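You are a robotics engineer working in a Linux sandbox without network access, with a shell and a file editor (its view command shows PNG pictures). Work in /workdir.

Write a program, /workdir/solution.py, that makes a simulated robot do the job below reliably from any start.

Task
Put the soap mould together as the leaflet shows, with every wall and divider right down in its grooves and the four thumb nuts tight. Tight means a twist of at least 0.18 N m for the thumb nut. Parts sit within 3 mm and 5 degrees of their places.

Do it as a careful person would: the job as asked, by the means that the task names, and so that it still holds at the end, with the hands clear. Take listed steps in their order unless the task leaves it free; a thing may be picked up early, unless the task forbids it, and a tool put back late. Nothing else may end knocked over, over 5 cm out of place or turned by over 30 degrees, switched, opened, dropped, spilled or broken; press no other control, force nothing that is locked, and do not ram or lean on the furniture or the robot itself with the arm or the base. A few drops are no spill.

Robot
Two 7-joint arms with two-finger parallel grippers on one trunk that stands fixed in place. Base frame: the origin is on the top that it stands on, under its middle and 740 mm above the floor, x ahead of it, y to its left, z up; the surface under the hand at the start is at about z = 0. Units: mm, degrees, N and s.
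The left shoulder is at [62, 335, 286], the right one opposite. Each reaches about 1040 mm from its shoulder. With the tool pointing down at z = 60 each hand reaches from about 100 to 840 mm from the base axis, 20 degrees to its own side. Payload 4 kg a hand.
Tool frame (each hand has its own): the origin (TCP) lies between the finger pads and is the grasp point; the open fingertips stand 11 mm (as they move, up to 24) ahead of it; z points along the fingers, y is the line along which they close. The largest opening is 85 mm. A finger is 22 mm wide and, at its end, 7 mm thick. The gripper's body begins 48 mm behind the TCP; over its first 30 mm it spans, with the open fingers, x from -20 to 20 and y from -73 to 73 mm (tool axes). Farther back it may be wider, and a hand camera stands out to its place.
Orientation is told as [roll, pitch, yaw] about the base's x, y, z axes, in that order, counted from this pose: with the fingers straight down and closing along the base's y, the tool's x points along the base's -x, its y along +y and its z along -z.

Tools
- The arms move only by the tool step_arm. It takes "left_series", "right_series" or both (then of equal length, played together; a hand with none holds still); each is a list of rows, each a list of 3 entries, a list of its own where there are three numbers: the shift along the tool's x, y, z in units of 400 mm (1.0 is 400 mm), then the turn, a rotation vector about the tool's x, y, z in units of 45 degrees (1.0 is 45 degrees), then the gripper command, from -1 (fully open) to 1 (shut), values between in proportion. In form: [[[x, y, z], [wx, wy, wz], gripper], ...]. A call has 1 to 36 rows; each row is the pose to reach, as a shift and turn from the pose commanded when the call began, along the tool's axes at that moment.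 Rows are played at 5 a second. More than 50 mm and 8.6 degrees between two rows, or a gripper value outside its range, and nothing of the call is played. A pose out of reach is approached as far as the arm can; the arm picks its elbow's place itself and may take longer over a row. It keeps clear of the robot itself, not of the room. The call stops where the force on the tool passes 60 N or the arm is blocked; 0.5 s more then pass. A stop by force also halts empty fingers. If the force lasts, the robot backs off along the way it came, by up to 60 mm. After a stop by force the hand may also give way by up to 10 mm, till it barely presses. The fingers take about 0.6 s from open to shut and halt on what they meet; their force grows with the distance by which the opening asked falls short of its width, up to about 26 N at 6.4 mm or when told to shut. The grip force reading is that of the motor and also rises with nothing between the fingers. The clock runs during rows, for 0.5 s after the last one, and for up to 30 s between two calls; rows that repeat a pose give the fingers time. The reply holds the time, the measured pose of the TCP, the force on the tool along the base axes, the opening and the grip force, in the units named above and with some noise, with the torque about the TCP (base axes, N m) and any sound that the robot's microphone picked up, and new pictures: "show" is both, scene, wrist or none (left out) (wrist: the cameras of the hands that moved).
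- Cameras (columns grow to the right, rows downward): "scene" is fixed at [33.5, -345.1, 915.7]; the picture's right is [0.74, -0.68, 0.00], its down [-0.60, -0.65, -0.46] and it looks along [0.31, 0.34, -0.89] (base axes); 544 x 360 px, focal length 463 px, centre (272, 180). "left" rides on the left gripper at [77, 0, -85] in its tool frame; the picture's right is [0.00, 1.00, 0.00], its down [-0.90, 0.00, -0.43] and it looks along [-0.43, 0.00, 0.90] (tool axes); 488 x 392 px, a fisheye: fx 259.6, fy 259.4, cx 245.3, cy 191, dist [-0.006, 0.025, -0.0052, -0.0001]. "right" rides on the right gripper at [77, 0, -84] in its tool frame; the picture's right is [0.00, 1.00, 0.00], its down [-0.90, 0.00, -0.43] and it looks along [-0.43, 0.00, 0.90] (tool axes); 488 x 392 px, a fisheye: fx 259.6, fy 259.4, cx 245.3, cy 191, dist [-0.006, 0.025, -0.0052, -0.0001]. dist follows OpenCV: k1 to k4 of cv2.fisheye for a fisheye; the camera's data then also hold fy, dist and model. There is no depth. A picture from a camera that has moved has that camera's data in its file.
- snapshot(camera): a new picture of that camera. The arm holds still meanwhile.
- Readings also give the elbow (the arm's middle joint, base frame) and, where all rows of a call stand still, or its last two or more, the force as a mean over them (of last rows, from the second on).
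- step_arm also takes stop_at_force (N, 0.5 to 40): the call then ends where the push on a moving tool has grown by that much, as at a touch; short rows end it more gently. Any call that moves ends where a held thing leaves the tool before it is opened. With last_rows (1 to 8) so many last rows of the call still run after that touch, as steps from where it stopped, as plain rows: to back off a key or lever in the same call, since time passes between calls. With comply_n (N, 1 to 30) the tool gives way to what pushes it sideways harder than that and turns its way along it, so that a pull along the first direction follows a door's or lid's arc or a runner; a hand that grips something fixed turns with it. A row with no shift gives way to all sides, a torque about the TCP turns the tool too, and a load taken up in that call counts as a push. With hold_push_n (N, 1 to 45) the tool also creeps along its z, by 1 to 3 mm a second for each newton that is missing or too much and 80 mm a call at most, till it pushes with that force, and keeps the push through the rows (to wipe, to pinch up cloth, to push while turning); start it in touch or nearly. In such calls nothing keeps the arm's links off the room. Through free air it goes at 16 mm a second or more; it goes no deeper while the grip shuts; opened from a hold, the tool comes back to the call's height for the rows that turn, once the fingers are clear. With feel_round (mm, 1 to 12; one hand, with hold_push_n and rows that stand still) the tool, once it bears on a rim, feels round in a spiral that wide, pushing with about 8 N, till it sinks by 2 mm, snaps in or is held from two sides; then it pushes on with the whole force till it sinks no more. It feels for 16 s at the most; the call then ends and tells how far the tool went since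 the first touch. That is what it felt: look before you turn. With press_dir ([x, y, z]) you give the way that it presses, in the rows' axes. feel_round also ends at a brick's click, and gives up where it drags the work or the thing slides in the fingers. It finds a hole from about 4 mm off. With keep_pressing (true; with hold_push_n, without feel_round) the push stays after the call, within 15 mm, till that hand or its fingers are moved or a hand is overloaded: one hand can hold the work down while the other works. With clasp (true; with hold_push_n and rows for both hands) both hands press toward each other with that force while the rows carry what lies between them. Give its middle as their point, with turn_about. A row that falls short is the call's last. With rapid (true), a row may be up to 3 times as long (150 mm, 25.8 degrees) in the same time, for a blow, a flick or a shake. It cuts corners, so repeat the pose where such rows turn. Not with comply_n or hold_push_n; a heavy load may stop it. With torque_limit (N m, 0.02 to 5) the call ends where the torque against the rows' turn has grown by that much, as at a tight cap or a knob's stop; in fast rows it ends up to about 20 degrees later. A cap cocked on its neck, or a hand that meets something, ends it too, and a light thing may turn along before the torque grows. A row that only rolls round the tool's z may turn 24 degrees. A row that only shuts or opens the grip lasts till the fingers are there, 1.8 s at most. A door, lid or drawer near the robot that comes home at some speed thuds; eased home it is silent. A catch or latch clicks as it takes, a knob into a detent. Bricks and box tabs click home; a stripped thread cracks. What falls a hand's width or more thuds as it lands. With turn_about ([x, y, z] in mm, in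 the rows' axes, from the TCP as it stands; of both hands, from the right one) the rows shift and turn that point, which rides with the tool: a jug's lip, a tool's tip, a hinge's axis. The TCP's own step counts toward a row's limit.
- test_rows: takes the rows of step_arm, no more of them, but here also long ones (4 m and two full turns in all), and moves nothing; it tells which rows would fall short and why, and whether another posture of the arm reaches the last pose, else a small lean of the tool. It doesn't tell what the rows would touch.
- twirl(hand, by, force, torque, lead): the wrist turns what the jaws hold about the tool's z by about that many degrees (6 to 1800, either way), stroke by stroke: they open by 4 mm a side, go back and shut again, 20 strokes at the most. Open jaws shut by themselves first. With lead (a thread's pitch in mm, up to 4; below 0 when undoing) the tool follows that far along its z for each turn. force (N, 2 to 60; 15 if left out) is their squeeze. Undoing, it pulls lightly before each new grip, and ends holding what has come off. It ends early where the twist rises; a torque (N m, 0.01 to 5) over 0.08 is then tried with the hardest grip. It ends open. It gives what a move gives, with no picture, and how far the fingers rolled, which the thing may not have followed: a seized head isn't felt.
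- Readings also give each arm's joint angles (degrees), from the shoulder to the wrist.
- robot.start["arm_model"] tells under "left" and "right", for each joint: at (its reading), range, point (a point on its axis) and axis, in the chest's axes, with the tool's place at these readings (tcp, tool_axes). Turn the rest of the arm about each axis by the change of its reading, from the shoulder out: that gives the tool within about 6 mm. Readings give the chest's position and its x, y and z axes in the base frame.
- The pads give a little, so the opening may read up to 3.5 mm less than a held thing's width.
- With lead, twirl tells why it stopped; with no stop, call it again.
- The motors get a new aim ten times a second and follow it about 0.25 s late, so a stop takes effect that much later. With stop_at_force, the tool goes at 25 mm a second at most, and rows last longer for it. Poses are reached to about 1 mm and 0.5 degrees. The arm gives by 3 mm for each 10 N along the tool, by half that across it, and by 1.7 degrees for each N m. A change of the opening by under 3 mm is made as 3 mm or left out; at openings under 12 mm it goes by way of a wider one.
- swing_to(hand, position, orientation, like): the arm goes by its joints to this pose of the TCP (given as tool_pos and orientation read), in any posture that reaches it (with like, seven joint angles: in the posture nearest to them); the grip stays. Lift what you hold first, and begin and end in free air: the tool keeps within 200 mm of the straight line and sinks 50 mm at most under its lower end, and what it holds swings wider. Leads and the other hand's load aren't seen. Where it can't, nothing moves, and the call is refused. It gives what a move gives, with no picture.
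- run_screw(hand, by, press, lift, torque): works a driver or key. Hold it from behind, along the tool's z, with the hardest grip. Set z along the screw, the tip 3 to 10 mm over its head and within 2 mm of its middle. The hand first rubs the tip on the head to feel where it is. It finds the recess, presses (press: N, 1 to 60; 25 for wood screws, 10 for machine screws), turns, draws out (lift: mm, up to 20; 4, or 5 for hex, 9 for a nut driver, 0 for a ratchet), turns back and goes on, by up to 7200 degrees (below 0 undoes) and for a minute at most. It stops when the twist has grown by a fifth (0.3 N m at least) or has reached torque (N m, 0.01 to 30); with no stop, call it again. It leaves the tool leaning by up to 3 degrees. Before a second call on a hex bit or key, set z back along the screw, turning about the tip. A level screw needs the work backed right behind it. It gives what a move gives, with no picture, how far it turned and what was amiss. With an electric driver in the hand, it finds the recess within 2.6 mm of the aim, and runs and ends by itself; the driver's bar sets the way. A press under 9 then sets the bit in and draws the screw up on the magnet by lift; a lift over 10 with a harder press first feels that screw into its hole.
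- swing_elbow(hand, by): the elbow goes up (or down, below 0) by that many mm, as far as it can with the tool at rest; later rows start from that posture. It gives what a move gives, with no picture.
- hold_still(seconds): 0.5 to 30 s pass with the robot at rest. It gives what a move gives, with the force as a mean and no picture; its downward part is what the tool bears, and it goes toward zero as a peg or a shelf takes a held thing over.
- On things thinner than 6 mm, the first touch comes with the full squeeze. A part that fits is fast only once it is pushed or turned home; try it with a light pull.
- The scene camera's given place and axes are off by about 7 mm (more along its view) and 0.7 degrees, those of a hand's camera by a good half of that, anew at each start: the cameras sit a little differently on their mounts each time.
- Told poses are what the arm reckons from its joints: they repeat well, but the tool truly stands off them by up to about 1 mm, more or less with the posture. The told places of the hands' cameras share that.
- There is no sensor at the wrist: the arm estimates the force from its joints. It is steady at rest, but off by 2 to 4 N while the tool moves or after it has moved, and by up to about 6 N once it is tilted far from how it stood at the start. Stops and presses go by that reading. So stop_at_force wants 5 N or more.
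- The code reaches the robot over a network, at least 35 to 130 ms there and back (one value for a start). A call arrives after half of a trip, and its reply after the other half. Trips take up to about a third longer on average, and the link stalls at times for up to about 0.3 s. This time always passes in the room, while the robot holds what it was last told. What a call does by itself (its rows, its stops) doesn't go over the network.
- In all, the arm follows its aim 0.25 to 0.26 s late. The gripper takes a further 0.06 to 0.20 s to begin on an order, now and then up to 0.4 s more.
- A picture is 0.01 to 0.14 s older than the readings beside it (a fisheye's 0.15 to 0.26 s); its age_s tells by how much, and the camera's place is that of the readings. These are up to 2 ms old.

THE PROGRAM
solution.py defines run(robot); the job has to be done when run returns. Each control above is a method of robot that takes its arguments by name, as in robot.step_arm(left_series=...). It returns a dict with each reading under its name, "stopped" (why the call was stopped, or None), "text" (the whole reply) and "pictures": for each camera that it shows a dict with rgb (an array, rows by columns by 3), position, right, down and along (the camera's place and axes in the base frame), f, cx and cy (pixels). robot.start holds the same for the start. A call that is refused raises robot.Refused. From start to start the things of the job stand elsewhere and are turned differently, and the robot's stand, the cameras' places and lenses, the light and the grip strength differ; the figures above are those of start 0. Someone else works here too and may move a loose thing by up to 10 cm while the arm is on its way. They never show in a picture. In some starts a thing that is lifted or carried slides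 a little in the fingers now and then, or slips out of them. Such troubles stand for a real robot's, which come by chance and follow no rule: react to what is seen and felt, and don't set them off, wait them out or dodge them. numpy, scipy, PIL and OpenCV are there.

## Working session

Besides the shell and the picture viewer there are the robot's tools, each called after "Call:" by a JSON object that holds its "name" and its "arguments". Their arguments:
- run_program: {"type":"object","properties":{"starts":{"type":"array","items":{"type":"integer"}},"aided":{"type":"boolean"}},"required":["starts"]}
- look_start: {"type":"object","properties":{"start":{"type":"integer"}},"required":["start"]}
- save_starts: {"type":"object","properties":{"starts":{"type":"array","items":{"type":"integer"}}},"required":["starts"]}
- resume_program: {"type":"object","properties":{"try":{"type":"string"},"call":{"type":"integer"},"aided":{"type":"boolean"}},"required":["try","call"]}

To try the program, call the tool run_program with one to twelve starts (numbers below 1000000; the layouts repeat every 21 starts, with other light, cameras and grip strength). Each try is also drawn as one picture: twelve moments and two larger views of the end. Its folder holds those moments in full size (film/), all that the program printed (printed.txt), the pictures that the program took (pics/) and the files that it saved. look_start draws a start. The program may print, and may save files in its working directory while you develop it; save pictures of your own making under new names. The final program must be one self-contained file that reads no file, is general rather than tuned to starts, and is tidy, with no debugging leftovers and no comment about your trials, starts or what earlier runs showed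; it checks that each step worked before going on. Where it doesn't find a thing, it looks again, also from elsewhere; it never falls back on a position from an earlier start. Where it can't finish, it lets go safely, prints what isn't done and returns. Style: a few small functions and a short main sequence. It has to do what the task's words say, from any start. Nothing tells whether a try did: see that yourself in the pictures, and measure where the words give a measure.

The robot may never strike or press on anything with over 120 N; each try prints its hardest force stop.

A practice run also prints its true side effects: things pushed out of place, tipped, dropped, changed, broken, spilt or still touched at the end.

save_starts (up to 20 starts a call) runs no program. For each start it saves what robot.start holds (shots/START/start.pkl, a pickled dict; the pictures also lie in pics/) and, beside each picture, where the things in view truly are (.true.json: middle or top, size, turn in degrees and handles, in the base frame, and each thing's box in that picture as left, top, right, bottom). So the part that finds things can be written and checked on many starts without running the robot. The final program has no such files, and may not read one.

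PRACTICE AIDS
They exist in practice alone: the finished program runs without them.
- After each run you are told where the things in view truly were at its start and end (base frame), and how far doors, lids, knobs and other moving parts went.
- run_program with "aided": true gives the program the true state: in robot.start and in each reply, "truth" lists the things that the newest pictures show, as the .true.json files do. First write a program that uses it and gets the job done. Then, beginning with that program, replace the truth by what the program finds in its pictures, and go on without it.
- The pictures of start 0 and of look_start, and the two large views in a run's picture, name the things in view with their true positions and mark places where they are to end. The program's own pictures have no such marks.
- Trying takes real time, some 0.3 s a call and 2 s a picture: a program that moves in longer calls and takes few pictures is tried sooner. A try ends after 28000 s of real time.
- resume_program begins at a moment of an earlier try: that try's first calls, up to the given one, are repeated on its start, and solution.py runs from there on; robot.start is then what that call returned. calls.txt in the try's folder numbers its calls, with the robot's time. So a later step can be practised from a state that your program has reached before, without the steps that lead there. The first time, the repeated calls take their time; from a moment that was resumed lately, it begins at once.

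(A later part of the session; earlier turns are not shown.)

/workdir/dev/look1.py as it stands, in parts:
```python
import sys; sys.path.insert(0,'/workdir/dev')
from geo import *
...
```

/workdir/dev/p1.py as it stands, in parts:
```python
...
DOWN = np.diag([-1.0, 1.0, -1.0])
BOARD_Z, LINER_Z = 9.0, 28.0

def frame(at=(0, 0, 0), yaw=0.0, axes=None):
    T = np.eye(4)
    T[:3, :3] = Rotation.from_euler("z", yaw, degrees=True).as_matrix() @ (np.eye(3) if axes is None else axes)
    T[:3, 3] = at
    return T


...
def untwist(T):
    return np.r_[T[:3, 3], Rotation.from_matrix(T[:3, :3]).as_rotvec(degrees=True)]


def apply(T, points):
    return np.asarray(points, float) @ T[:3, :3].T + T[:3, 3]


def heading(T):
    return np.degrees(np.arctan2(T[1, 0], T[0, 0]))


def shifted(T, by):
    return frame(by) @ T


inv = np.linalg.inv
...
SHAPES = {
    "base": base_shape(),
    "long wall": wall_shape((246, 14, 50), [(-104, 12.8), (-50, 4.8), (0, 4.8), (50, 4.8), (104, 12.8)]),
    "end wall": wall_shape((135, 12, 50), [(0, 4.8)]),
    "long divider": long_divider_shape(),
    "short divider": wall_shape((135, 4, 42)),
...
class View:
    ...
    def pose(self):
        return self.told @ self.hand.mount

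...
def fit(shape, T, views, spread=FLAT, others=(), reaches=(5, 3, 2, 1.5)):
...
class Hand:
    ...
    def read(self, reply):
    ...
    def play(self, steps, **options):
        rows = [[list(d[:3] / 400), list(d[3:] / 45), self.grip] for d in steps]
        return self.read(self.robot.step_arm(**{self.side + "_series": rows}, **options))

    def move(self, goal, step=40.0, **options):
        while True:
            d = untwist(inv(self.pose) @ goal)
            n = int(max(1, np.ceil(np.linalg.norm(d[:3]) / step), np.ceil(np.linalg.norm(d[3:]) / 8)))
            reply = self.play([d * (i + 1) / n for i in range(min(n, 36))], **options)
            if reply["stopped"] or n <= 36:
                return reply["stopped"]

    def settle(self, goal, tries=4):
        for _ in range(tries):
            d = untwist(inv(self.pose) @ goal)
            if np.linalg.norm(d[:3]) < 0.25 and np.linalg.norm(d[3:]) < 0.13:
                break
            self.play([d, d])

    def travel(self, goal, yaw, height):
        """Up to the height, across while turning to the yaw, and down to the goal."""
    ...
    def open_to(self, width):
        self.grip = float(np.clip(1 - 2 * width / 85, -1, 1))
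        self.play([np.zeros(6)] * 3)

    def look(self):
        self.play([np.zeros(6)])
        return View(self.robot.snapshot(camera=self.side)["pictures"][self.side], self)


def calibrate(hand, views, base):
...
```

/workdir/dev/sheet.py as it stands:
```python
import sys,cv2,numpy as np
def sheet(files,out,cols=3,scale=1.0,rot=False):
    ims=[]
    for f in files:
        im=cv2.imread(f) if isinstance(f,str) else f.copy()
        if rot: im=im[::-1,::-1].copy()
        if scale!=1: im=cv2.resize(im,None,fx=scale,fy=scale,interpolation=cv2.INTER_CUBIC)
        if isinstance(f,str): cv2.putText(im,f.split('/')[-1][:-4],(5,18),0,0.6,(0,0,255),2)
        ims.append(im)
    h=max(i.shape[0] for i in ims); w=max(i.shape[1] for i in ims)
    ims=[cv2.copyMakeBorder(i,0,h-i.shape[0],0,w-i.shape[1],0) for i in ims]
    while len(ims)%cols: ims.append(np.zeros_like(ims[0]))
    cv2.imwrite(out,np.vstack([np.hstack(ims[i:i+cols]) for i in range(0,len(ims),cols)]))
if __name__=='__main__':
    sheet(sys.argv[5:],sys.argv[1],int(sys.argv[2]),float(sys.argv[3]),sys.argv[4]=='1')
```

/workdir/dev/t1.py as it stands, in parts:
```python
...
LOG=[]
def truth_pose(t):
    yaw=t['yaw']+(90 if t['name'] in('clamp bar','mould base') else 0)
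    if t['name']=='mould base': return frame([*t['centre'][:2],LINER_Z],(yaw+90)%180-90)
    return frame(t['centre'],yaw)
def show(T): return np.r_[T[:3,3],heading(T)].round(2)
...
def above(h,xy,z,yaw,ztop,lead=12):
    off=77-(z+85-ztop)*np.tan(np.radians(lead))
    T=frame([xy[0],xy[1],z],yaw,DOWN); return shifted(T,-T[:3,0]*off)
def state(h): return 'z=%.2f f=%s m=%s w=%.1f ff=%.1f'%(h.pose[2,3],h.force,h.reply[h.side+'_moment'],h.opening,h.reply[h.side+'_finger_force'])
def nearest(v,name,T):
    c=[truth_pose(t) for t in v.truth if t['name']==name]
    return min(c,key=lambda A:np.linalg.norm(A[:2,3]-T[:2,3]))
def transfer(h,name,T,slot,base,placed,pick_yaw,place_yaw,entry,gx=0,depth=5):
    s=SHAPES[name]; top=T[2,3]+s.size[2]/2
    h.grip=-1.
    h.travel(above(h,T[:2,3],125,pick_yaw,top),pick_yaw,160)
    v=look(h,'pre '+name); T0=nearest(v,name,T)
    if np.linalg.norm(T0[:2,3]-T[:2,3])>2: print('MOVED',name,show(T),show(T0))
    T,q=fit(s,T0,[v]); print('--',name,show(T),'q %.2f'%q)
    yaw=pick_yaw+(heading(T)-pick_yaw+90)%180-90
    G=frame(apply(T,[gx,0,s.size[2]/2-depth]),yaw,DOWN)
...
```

```bash
cd /workdir/runs; for d in 005_start1 006_start13 006_start5 007_start13; do echo $d; stat -c '%y %n' $d/solution.py $d/log.pkl $d/film.png; done; python3 - <<'E'
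import os,glob
for d in ('006_start13','007_start13'):
    calls={int(l.split()[0]):(float(l.split()[1]),l.split()[3]) for l in open(d+'/calls.txt')}
    fs=sorted(glob.glob(d+'/pics/*.png'))
    print(d,len(fs),[(f.split('/')[-1][:3],round(os.path.getmtime(f)-os.path.getmtime(d+'/solution.py'))) for f in fs[3::3]])
E
head -30 007_start13/calls.txt | tr '\n' ';'
```

```text
005_start1
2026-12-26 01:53:14.128981094 +0000 005_start1/solution.py
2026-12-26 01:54:45.625775580 +0000 005_start1/log.pkl
1970-01-01 00:00:00.000000000 +0000 005_start1/film.png
006_start13
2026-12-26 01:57:42.018416434 +0000 006_start13/solution.py
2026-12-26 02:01:51.349793536 +0000 006_start13/log.pkl
1970-01-01 00:00:00.000000000 +0000 006_start13/film.png
006_start5
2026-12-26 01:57:43.496723411 +0000 006_start5/solution.py
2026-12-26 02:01:41.489793120 +0000 006_start5/log.pkl
1970-01-01 00:00:00.000000000 +0000 006_start5/film.png
007_start13
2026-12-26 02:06:06.424619043 +0000 007_start13/solution.py
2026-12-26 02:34:37.569876468 +0000 007_start13/log.pkl
1970-01-01 00:00:00.000000000 +0000 007_start13/film.png
006_start13 49 [('004', -1798250262), ('015', -1798250262), ('026', -1798250262), ('038', -1798250262), ('050', -1798250262), ('060', -1798250262), ('071', -1798250262), ('081', -1798250262), ('091', -1798250262), ('101', -1798250262), ('115', -1798250262), ('126', -1798250262), ('137', -1798250262), ('147', -1798250262), ('157', -1798250262), ('167', -1798250262)]
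007_start13 76 [('003', -1798250766), ('015', -1798250766), ('028', -1798250766), ('048', -1798250766), ('073', -1798250766), ('100', -1798250766), ('125', -1798250766), ('148', -1798250766), ('172', -1798250766), ('199', -1798250766), ('221', -1798250766), ('249', -1798250766), ('271', -1798250766), ('296', -1798250766), ('318', -1798250766), ('344', -1798250766), ('366', -1798250766), ('388', -1798250766), ('411', -1798250766), ('431', -1798250766), ('450', -1798250766), ('472', -1798250766), ('491', -1798250766), ('513', -1798250766), ('534', -1798250766)]
1 1.0 s step_arm;2 1.8 s step_arm;3 1.8 s snapshot;4 4.8 s step_arm;5 5.6 s step_arm;6 5.7 s snapshot;7 8.7 s step_arm;8 9.5 s step_arm;9 9.6 s snapshot;10 10.6 s step_arm;11 12.7 s step_arm;12 14.3 s step_arm;13 14.4 s snapshot;14 15.4 s step_arm;15 17.4 s step_arm;16 20.2 s step_arm;17 20.9 s step_arm;18 21.0 s snapshot;19 24.0 s step_arm;20 24.8 s step_arm;21 24.9 s snapshot;22 27.9 s step_arm;23 28.7 s step_arm;24 28.8 s snapshot;25 29.8 s step_arm;26 31.2 s step_arm;27 32.0 s step_arm;28 32.1 s snapshot;29 33.2 s step_arm;30 36.6 s step_arm;
```

```bash
cd /workdir; cat > dev/showlog.py <<'E'
import sys,pickle; sys.path.insert(0,'/workdir/dev')
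from sheet import *
log=pickle.load(open(sys.argv[1]+'/log.pkl','rb'))
if len(sys.argv)==2: print([(i,l['tag']) for i,l in enumerate(log)])
else:
    ims=[]
    for i in map(int,sys.argv[4:]):
        im=log[i]['pic']['rgb'][...,::-1].copy(); cv2.putText(im,'%d %s'%(i,log[i]['tag']),(5,18),0,0.6,(0,0,255),2); ims.append(im)
    sheet(ims,'/workdir/v/t.png',int(sys.argv[2]),float(sys.argv[3]))
E
python3 dev/showlog.py runs/007_start13 | cut -c1-1700; python3 dev/showlog.py runs/007_start13 3 1 17 18 24 41 42 47 48 61 72
```

```text
[(0, 'cal'), (1, 'cal'), (2, 'cal'), (3, 'cal'), (4, 'cal'), (5, 'cal'), (6, 'cal'), (7, 'cal'), (8, 'pre long wall'), (9, 'hover long wall'), (10, 'held long wall'), (11, 'over long wall'), (12, 'over long wall'), (13, 'placed long wall'), (14, 'pre long wall'), (15, 'hover long wall'), (16, 'held long wall'), (17, 'over long wall'), (18, 'over long wall'), (19, 'stuck long wall'), (20, 'placed long wall'), (21, 'pre end wall'), (22, 'hover end wall'), (23, 'held end wall'), (24, 'over end wall'), (25, 'over end wall'), (26, 'placed end wall'), (27, 'pre end wall'), (28, 'hover end wall'), (29, 'held end wall'), (30, 'over end wall'), (31, 'over end wall'), (32, 'placed end wall'), (33, 'pre long divider'), (34, 'hover long divider'), (35, 'held long divider'), (36, 'over long divider'), (37, 'over long divider'), (38, 'placed long divider'), (39, 'pre short divider'), (40, 'hover short divider'), (41, 'held short divider'), (42, 'over short divider'), (43, 'over short divider'), (44, 'placed short divider'), (45, 'pre short divider'), (46, 'hover short divider'), (47, 'held short divider'), (48, 'over short divider'), (49, 'over short divider'), (50, 'stuck short divider'), (51, 'placed short divider'), (52, 'pre short divider'), (53, 'hover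 short divider'), (54, 'held short divider'), (55, 'over short divider'), (56, 'over short divider'), (57, 'stuck short divider'), (58, 'placed short divider'), (59, 'pre clamp bar'), (60, 'hover clamp bar'), (61, 'held clamp bar'), (62, 'over clamp bar'), (63, 'over clamp bar'), (64, 'stuck clamp bar'), (65, 'placed clamp bar'), (66, 'pre clamp bar'), (67, 'hover clamp bar'), (68, 'held clamp bar'), (69, 'over clamp bar'), (70, 'ove
```

View /workdir/v/t.png

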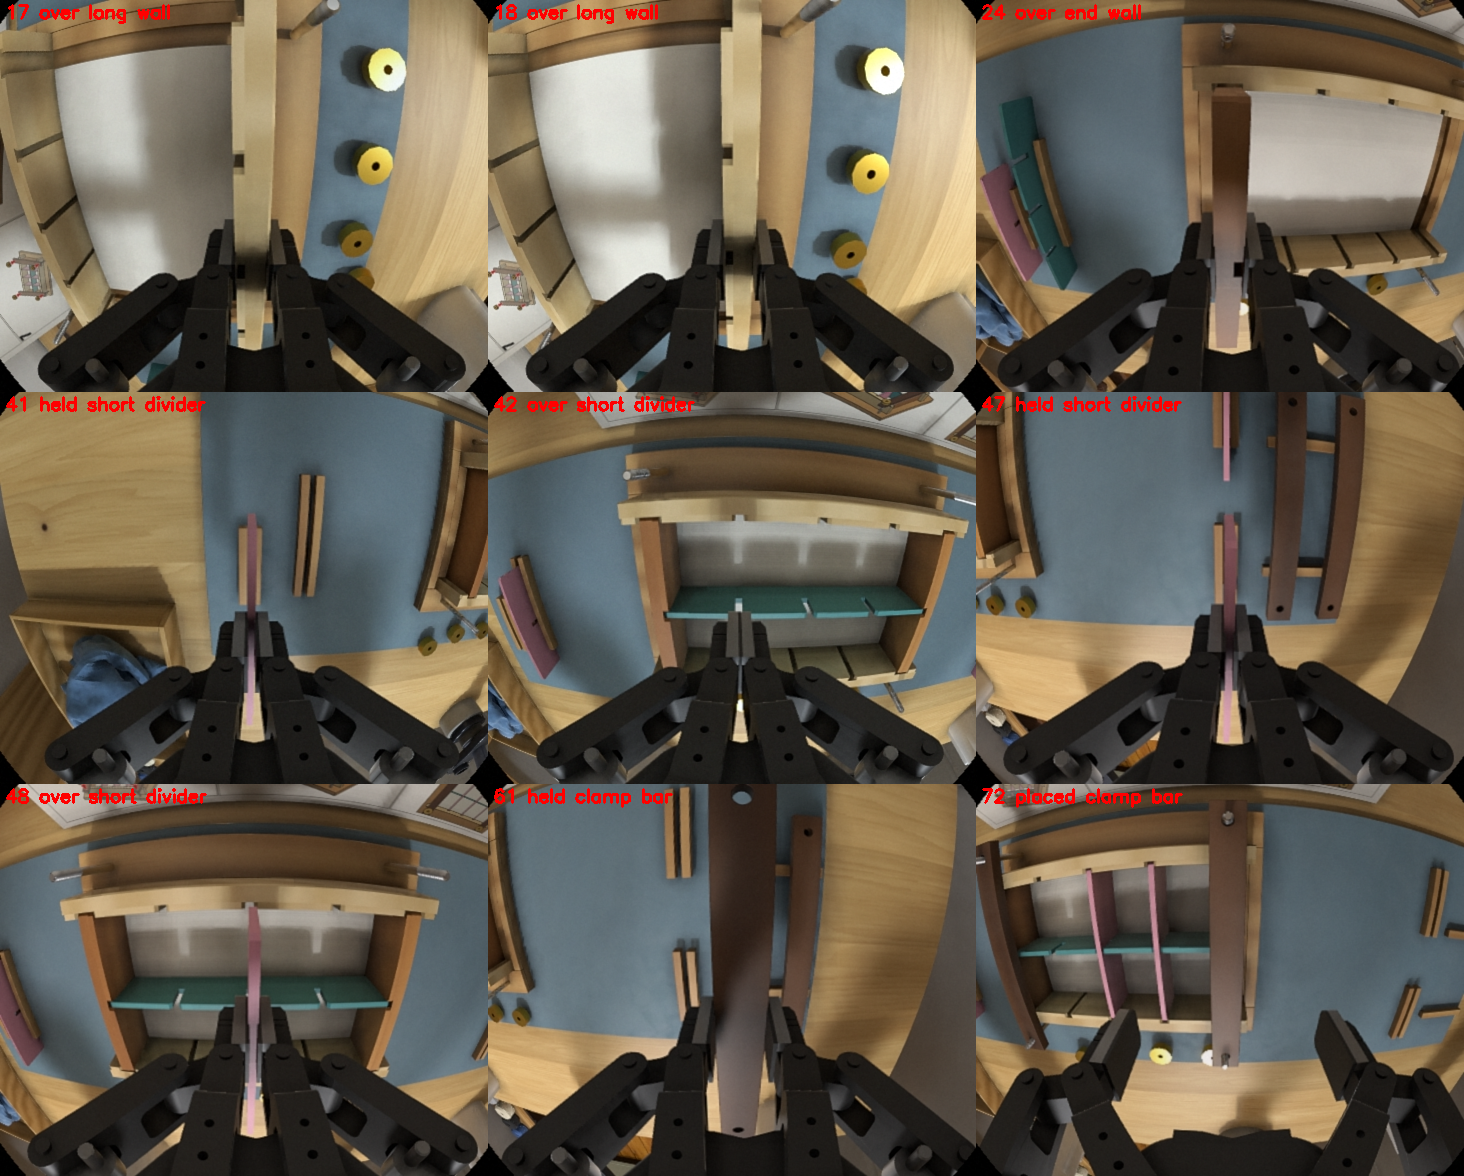

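```bash
cd /workdir; sed -i 's/BOARD_Z, LINER_Z = 9.0, 28.0/BOARD_Z, LINER_Z = 9.0, 27.0/' dev/p1.py; python3 - <<'E'
s=open('/workdir/dev/t1.py').read()
head=s[:s.index('def transfer')]
open('/workdir/dev/thead.py','w').write(head)
E
cat > dev/t2.py <<'E'
import os
def extra(r): return [l for l in r['text'].split('\n') if not l.startswith(('left_','right_','chest','left joints','right joints'))]
def expA(robot):
    L=Hand(robot,'left'); Rr=Hand(robot,'right')
    rng=np.random.default_rng(0)
    for h,yaw in ((L,180),(Rr,-180)):
      for k in range(4):
        G=frame([410+rng.uniform(-70,70),140+rng.uniform(-100,100),150],yaw,DOWN)
        h.travel(G,yaw,200); e=lambda G:untwist(h.pose@inv(G)@frame(G[:3,3]))-np.r_[G[:3,3],0,0,0]
        print('arrive',e(G))
        if k<2:
          for i in range(5):
            d=untwist(inv(h.pose)@G); h.play([d]*(1+k)); print('  corr',e(G))
          h.play([np.zeros(6)]); print('  null',e(G))
          h.read(robot.hold_still(seconds=2)); print('  hold',e(G))
        for i in range(5):
            G=shifted(G,(0,0,-3)); d=untwist(inv(h.pose)@G)
            if k==3: h.play([d/2,d],stop_at_force=8)
            else: h.play([d/2,d])
            print('  desc',e(G))
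      for ax in (0,1):
        p0=h.pose.copy(); out=[]
        for sg in (1,1,1,1,1,-1,-1,-1,-1,-1):
            d=np.zeros(6); d[ax]=0.3*sg; h.play([d]); out.append(untwist(inv(p0)@h.pose)[ax])
        print('steps',ax,np.array(out))
      h.travel(frame([380,430 if h is L else -300,260],yaw,DOWN),yaw,260)
    for d in ([0,0,0,0,0,100],[0,0,0,0,0,260],[0,900,0,0,0,0]):
        d=np.array(d,float); r=robot.test_rows(left_series=[[list(d[:3]/400),list(d[3:]/45),-1]]); print({k:v for k,v in r.items() if k!='truth'})
    for w in (85,70,55,40,28,14,0):
        L.open_to(w); look(L,'open %d'%w)
    # side views of the left gripper by the right camera
    L.travel(frame([400,100,150],90,DOWN),90,260)
    for w in (85,40,20,0):
        L.open_to(w); LOG.append(dict(tag='scene',pic=robot.snapshot(camera='scene')['pictures']['scene'],tool=L.pose,opening=L.opening))
    L.move(frame([400,100,200],180,DOWN))
    Rr.move(frame([400,-130,200],-180,DOWN)); Rr.move(frame([400,-130,200],-270,DOWN))
    Rr.move(frame([400,-110,240],axes=frame(yaw=-270,axes=DOWN)[:3,:3]@Rotation.from_euler('y',-50,degrees=True).as_matrix()))
    for yaw,w in ((180,28),(90,85),(90,40),(90,20),(90,0)):
        L.move(frame([400,100,200],yaw,DOWN)); L.open_to(w); look(Rr,'side'); LOG[-1]['other']=(L.pose.copy(),L.opening)
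def expB(robot):
    h=Hand(robot,'left')
    tr=robot.start['truth']; get=lambda n:[truth_pose(t) for t in tr if t['name']==n]
    base=get('mould base')[0]; vs=[]
    for yaw,dx,dy,z in ((0,0,0,190),(90,50,0,150),(180,0,-70,150),(180,0,70,190)):
        h.travel(above(h,base[:2,3]+[dx,dy],z,h.sense*yaw,LINER_Z),h.sense*yaw,z); vs.append(look(h,'cal'))
    base,q=calibrate(h,vs,base); print(h.side,untwist(h.mount),show(base),q)
    s=SHAPES['thumb nut']
    nuts=[T for T in get('thumb nut') if T[2,3]==17]
    for k,(T,rod) in enumerate(zip(nuts,((-94,104),(-94,-104),(94,104)))):
        h.grip=-1.
        h.travel(above(h,T[:2,3],125,180,25),180,160); v=look(h,'pre nut'); T,q=fit(s,nearest(v,'thumb nut',T),[v],(9,9,0,0,0,0)); print('nut',show(T),q)
        G=frame([T[0,3],T[1,3],34.5],180,DOWN); h.grip=1-2*40/85
        h.move(shifted(G,(0,0,30))); look(h,'hover nut'); h.move(G,8,stop_at_force=10); h.settle(G); print(state(h)); h.open_to(0); print(state(h))
        held=inv(h.pose)@T; look(h,'grip nut')
        P=base@frame([*rod,97-LINER_Z+8])@frame(yaw=heading(T))@inv(held)
        h.travel(shifted(P,(0,0,4)),180,150); v=look(h,'over rod'); A,q=fit(s,h.pose@held,[v],(3,3,0,0,0,0)); print('inhand',untwist(inv(h.pose@held)@A),q)
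        base,q=fit(SHAPES['base'],base,[v]); print(show(base),q)
        P=base@frame([*rod,97-LINER_Z+8])@frame(yaw=heading(T))@inv(held); P=shifted(P,([0,1.0,2.0][k],0,0))
        h.settle(shifted(P,(0,0,3)))
        st=h.move(shifted(P,(0,0,-10)),1,stop_at_force=6); print(st,'rel',untwist(inv(P)@h.pose),state(h))
        look(h,'on rod')
        if k>0:
            r=h.play([np.zeros(6)]*3,hold_push_n=6,feel_round=3); print(extra(r),untwist(inv(P)@h.pose),state(h))
        for by,lead in ((360,1.0),(720,1.0),(720,1.5))[:3 if k==0 else 1]:
            t0=time.time(); r=h.read(robot.twirl(hand='left',by=by,lead=lead,force=15,torque=0.25)); print(extra(r),untwist(inv(P)@h.pose),state(h),'real',time.time()-t0)
            v=look(h,'twirled'); print([(t['centre'],t['yaw'],t['tilt']) for t in v.truth if t['name']=='thumb nut' and t['centre'][2]>30],[t for t in v.truth if t['name']=='mould base'][:1])
        h.open_to(45); h.move(shifted(h.pose,(0,0,40))); h.yaw=h.yaw
def expC(robot):
    L,R=Hand(robot,'left'),Hand(robot,'right')
    tr=robot.start['truth']; get=lambda n:[truth_pose(t) for t in tr if t['name']==n]
    base=get('mould base')[0]
    park={L:frame([380,430,260],180,DOWN),R:frame([380,-300,260],-180,DOWN)}
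    def tru(r,name,T):
        c=[t for t in r.get('truth',[]) if t['name']==name]
        return min(c,key=lambda t:np.linalg.norm(t['centre']-T[:3,3])) if c else None
    for h in (L,R):
        vs=[]
        for yaw,dx,dy,z in ((0,0,0,190),(180,0,-70,150),(180,0,70,190)):
            h.travel(above(h,base[:2,3]+[dx,dy],z,h.sense*yaw,LINER_Z),h.sense*yaw,z); vs.append(look(h,'cal'))
        base,q=calibrate(h,vs,base); yaw=h.sense*180
        items=[(t['name'],truth_pose(t)) for t in tr if t['name'] in SHAPES and (t['centre'][1]>0)==(h is L) and t['tilt']==0 and t['centre'][0]>200]
        for name,T in items:
            s=SHAPES[name]; h.grip=-1.
            h.travel(above(h,T[:2,3],125,yaw,T[2,3]+s.size[2]/2),yaw,160); v=look(h,'pre '+name); T0=nearest(v,name,T)
            if np.linalg.norm(T0[:2,3]-T[:2,3])>2: print('MOVED',name,show(T),show(T0),h.reply['t'])
            T=T0; depth={'clamp bar':-11,'thumb nut':-9.5}.get(name,5 if 'wall' in name else 0)
            gy=yaw if name=='thumb nut' else yaw+(heading(T)-yaw+90)%180-90
            G=frame(apply(T,[17*(name=='short divider'),0,s.size[2]/2-depth]),gy,DOWN); h.grip=1-2*(s.size[1]+14)/85
            h.move(shifted(G,(0,0,depth+34))); T0=truth_pose(tru(h.reply,name,T))
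            if np.linalg.norm(T0[:2,3]-T[:2,3])>2: print('MOVED2',name,show(T),show(T0),h.reply['t']); h.move(shifted(h.pose,(0,0,80))); continue
            h.move(G,12,stop_at_force=15); h.open_to(0); held=inv(h.pose)@T; t0=h.reply['t']; G=h.pose.copy(); line=''; last=np.zeros(4); lost=False
            top=shifted(G,(0,0,160-G[2,3])); far=frame([base[0,3],base[1,3],160],axes=G[:3,:3])
            for tag,goal,step in (('up20',shifted(G,(0,0,20)),8),('top',top,40),('far',far,40),('wait',far,40),('back',top,40),('low',shifted(G,(0,0,20)),40)):
                h.move(goal,step)
                if tag in('top','far','low'): look(h,tag+' '+name); r={'truth':LOG[-1]['truth']}
                else: r=h.reply
                t=tru(r,name,h.pose@held)
                if t is None: d=np.full(4,999.)
                else: d=np.r_[t['centre']-(h.pose@held)[:3,3],t['tilt']]
                if np.abs(d-last).max()>1.9: line+=' [%s t+%.1f d=%s w=%.1f %s]'%(tag,h.reply['t']-t0,d.round(),h.opening,extra(h.reply)[1:]); last=d
                if abs(d[2])>40 and tag in('top','far','low'): lost=True; line+=' LOST '+str([(t['centre'],t['yaw'],t['tilt']) for t in r['truth'] if t['name']==name]); break
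            print(name,'t=%.0f'%t0,line)
            if not lost:
                h.move(shifted(G,(0,0,-1)),5,stop_at_force=8); h.open_to(s.size[1]+12); h.move(shifted(h.pose,(0,0,45)),15)
        h.grip=-1.; h.travel(park[h],yaw,260)
def run(robot):
    n=int(os.getcwd().split('start')[-1]); t0=time.time()
    try: {1:expA,16:expB}.get(n,expC)(robot)
    finally:
        pickle.dump(LOG,open('log.pkl','wb')); print('real',time.time()-t0); print('.\n'*1500)
E
cat dev/p1.py dev/thead.py dev/t2.py > solution.py; sed -i "s/print('.\\\\n'\*1500)/print(' '*1600)/" solution.py; tail -2 solution.py
```

```text
    finally:
        pickle.dump(LOG,open('log.pkl','wb')); print('real',time.time()-t0); print(' '*1600)
```

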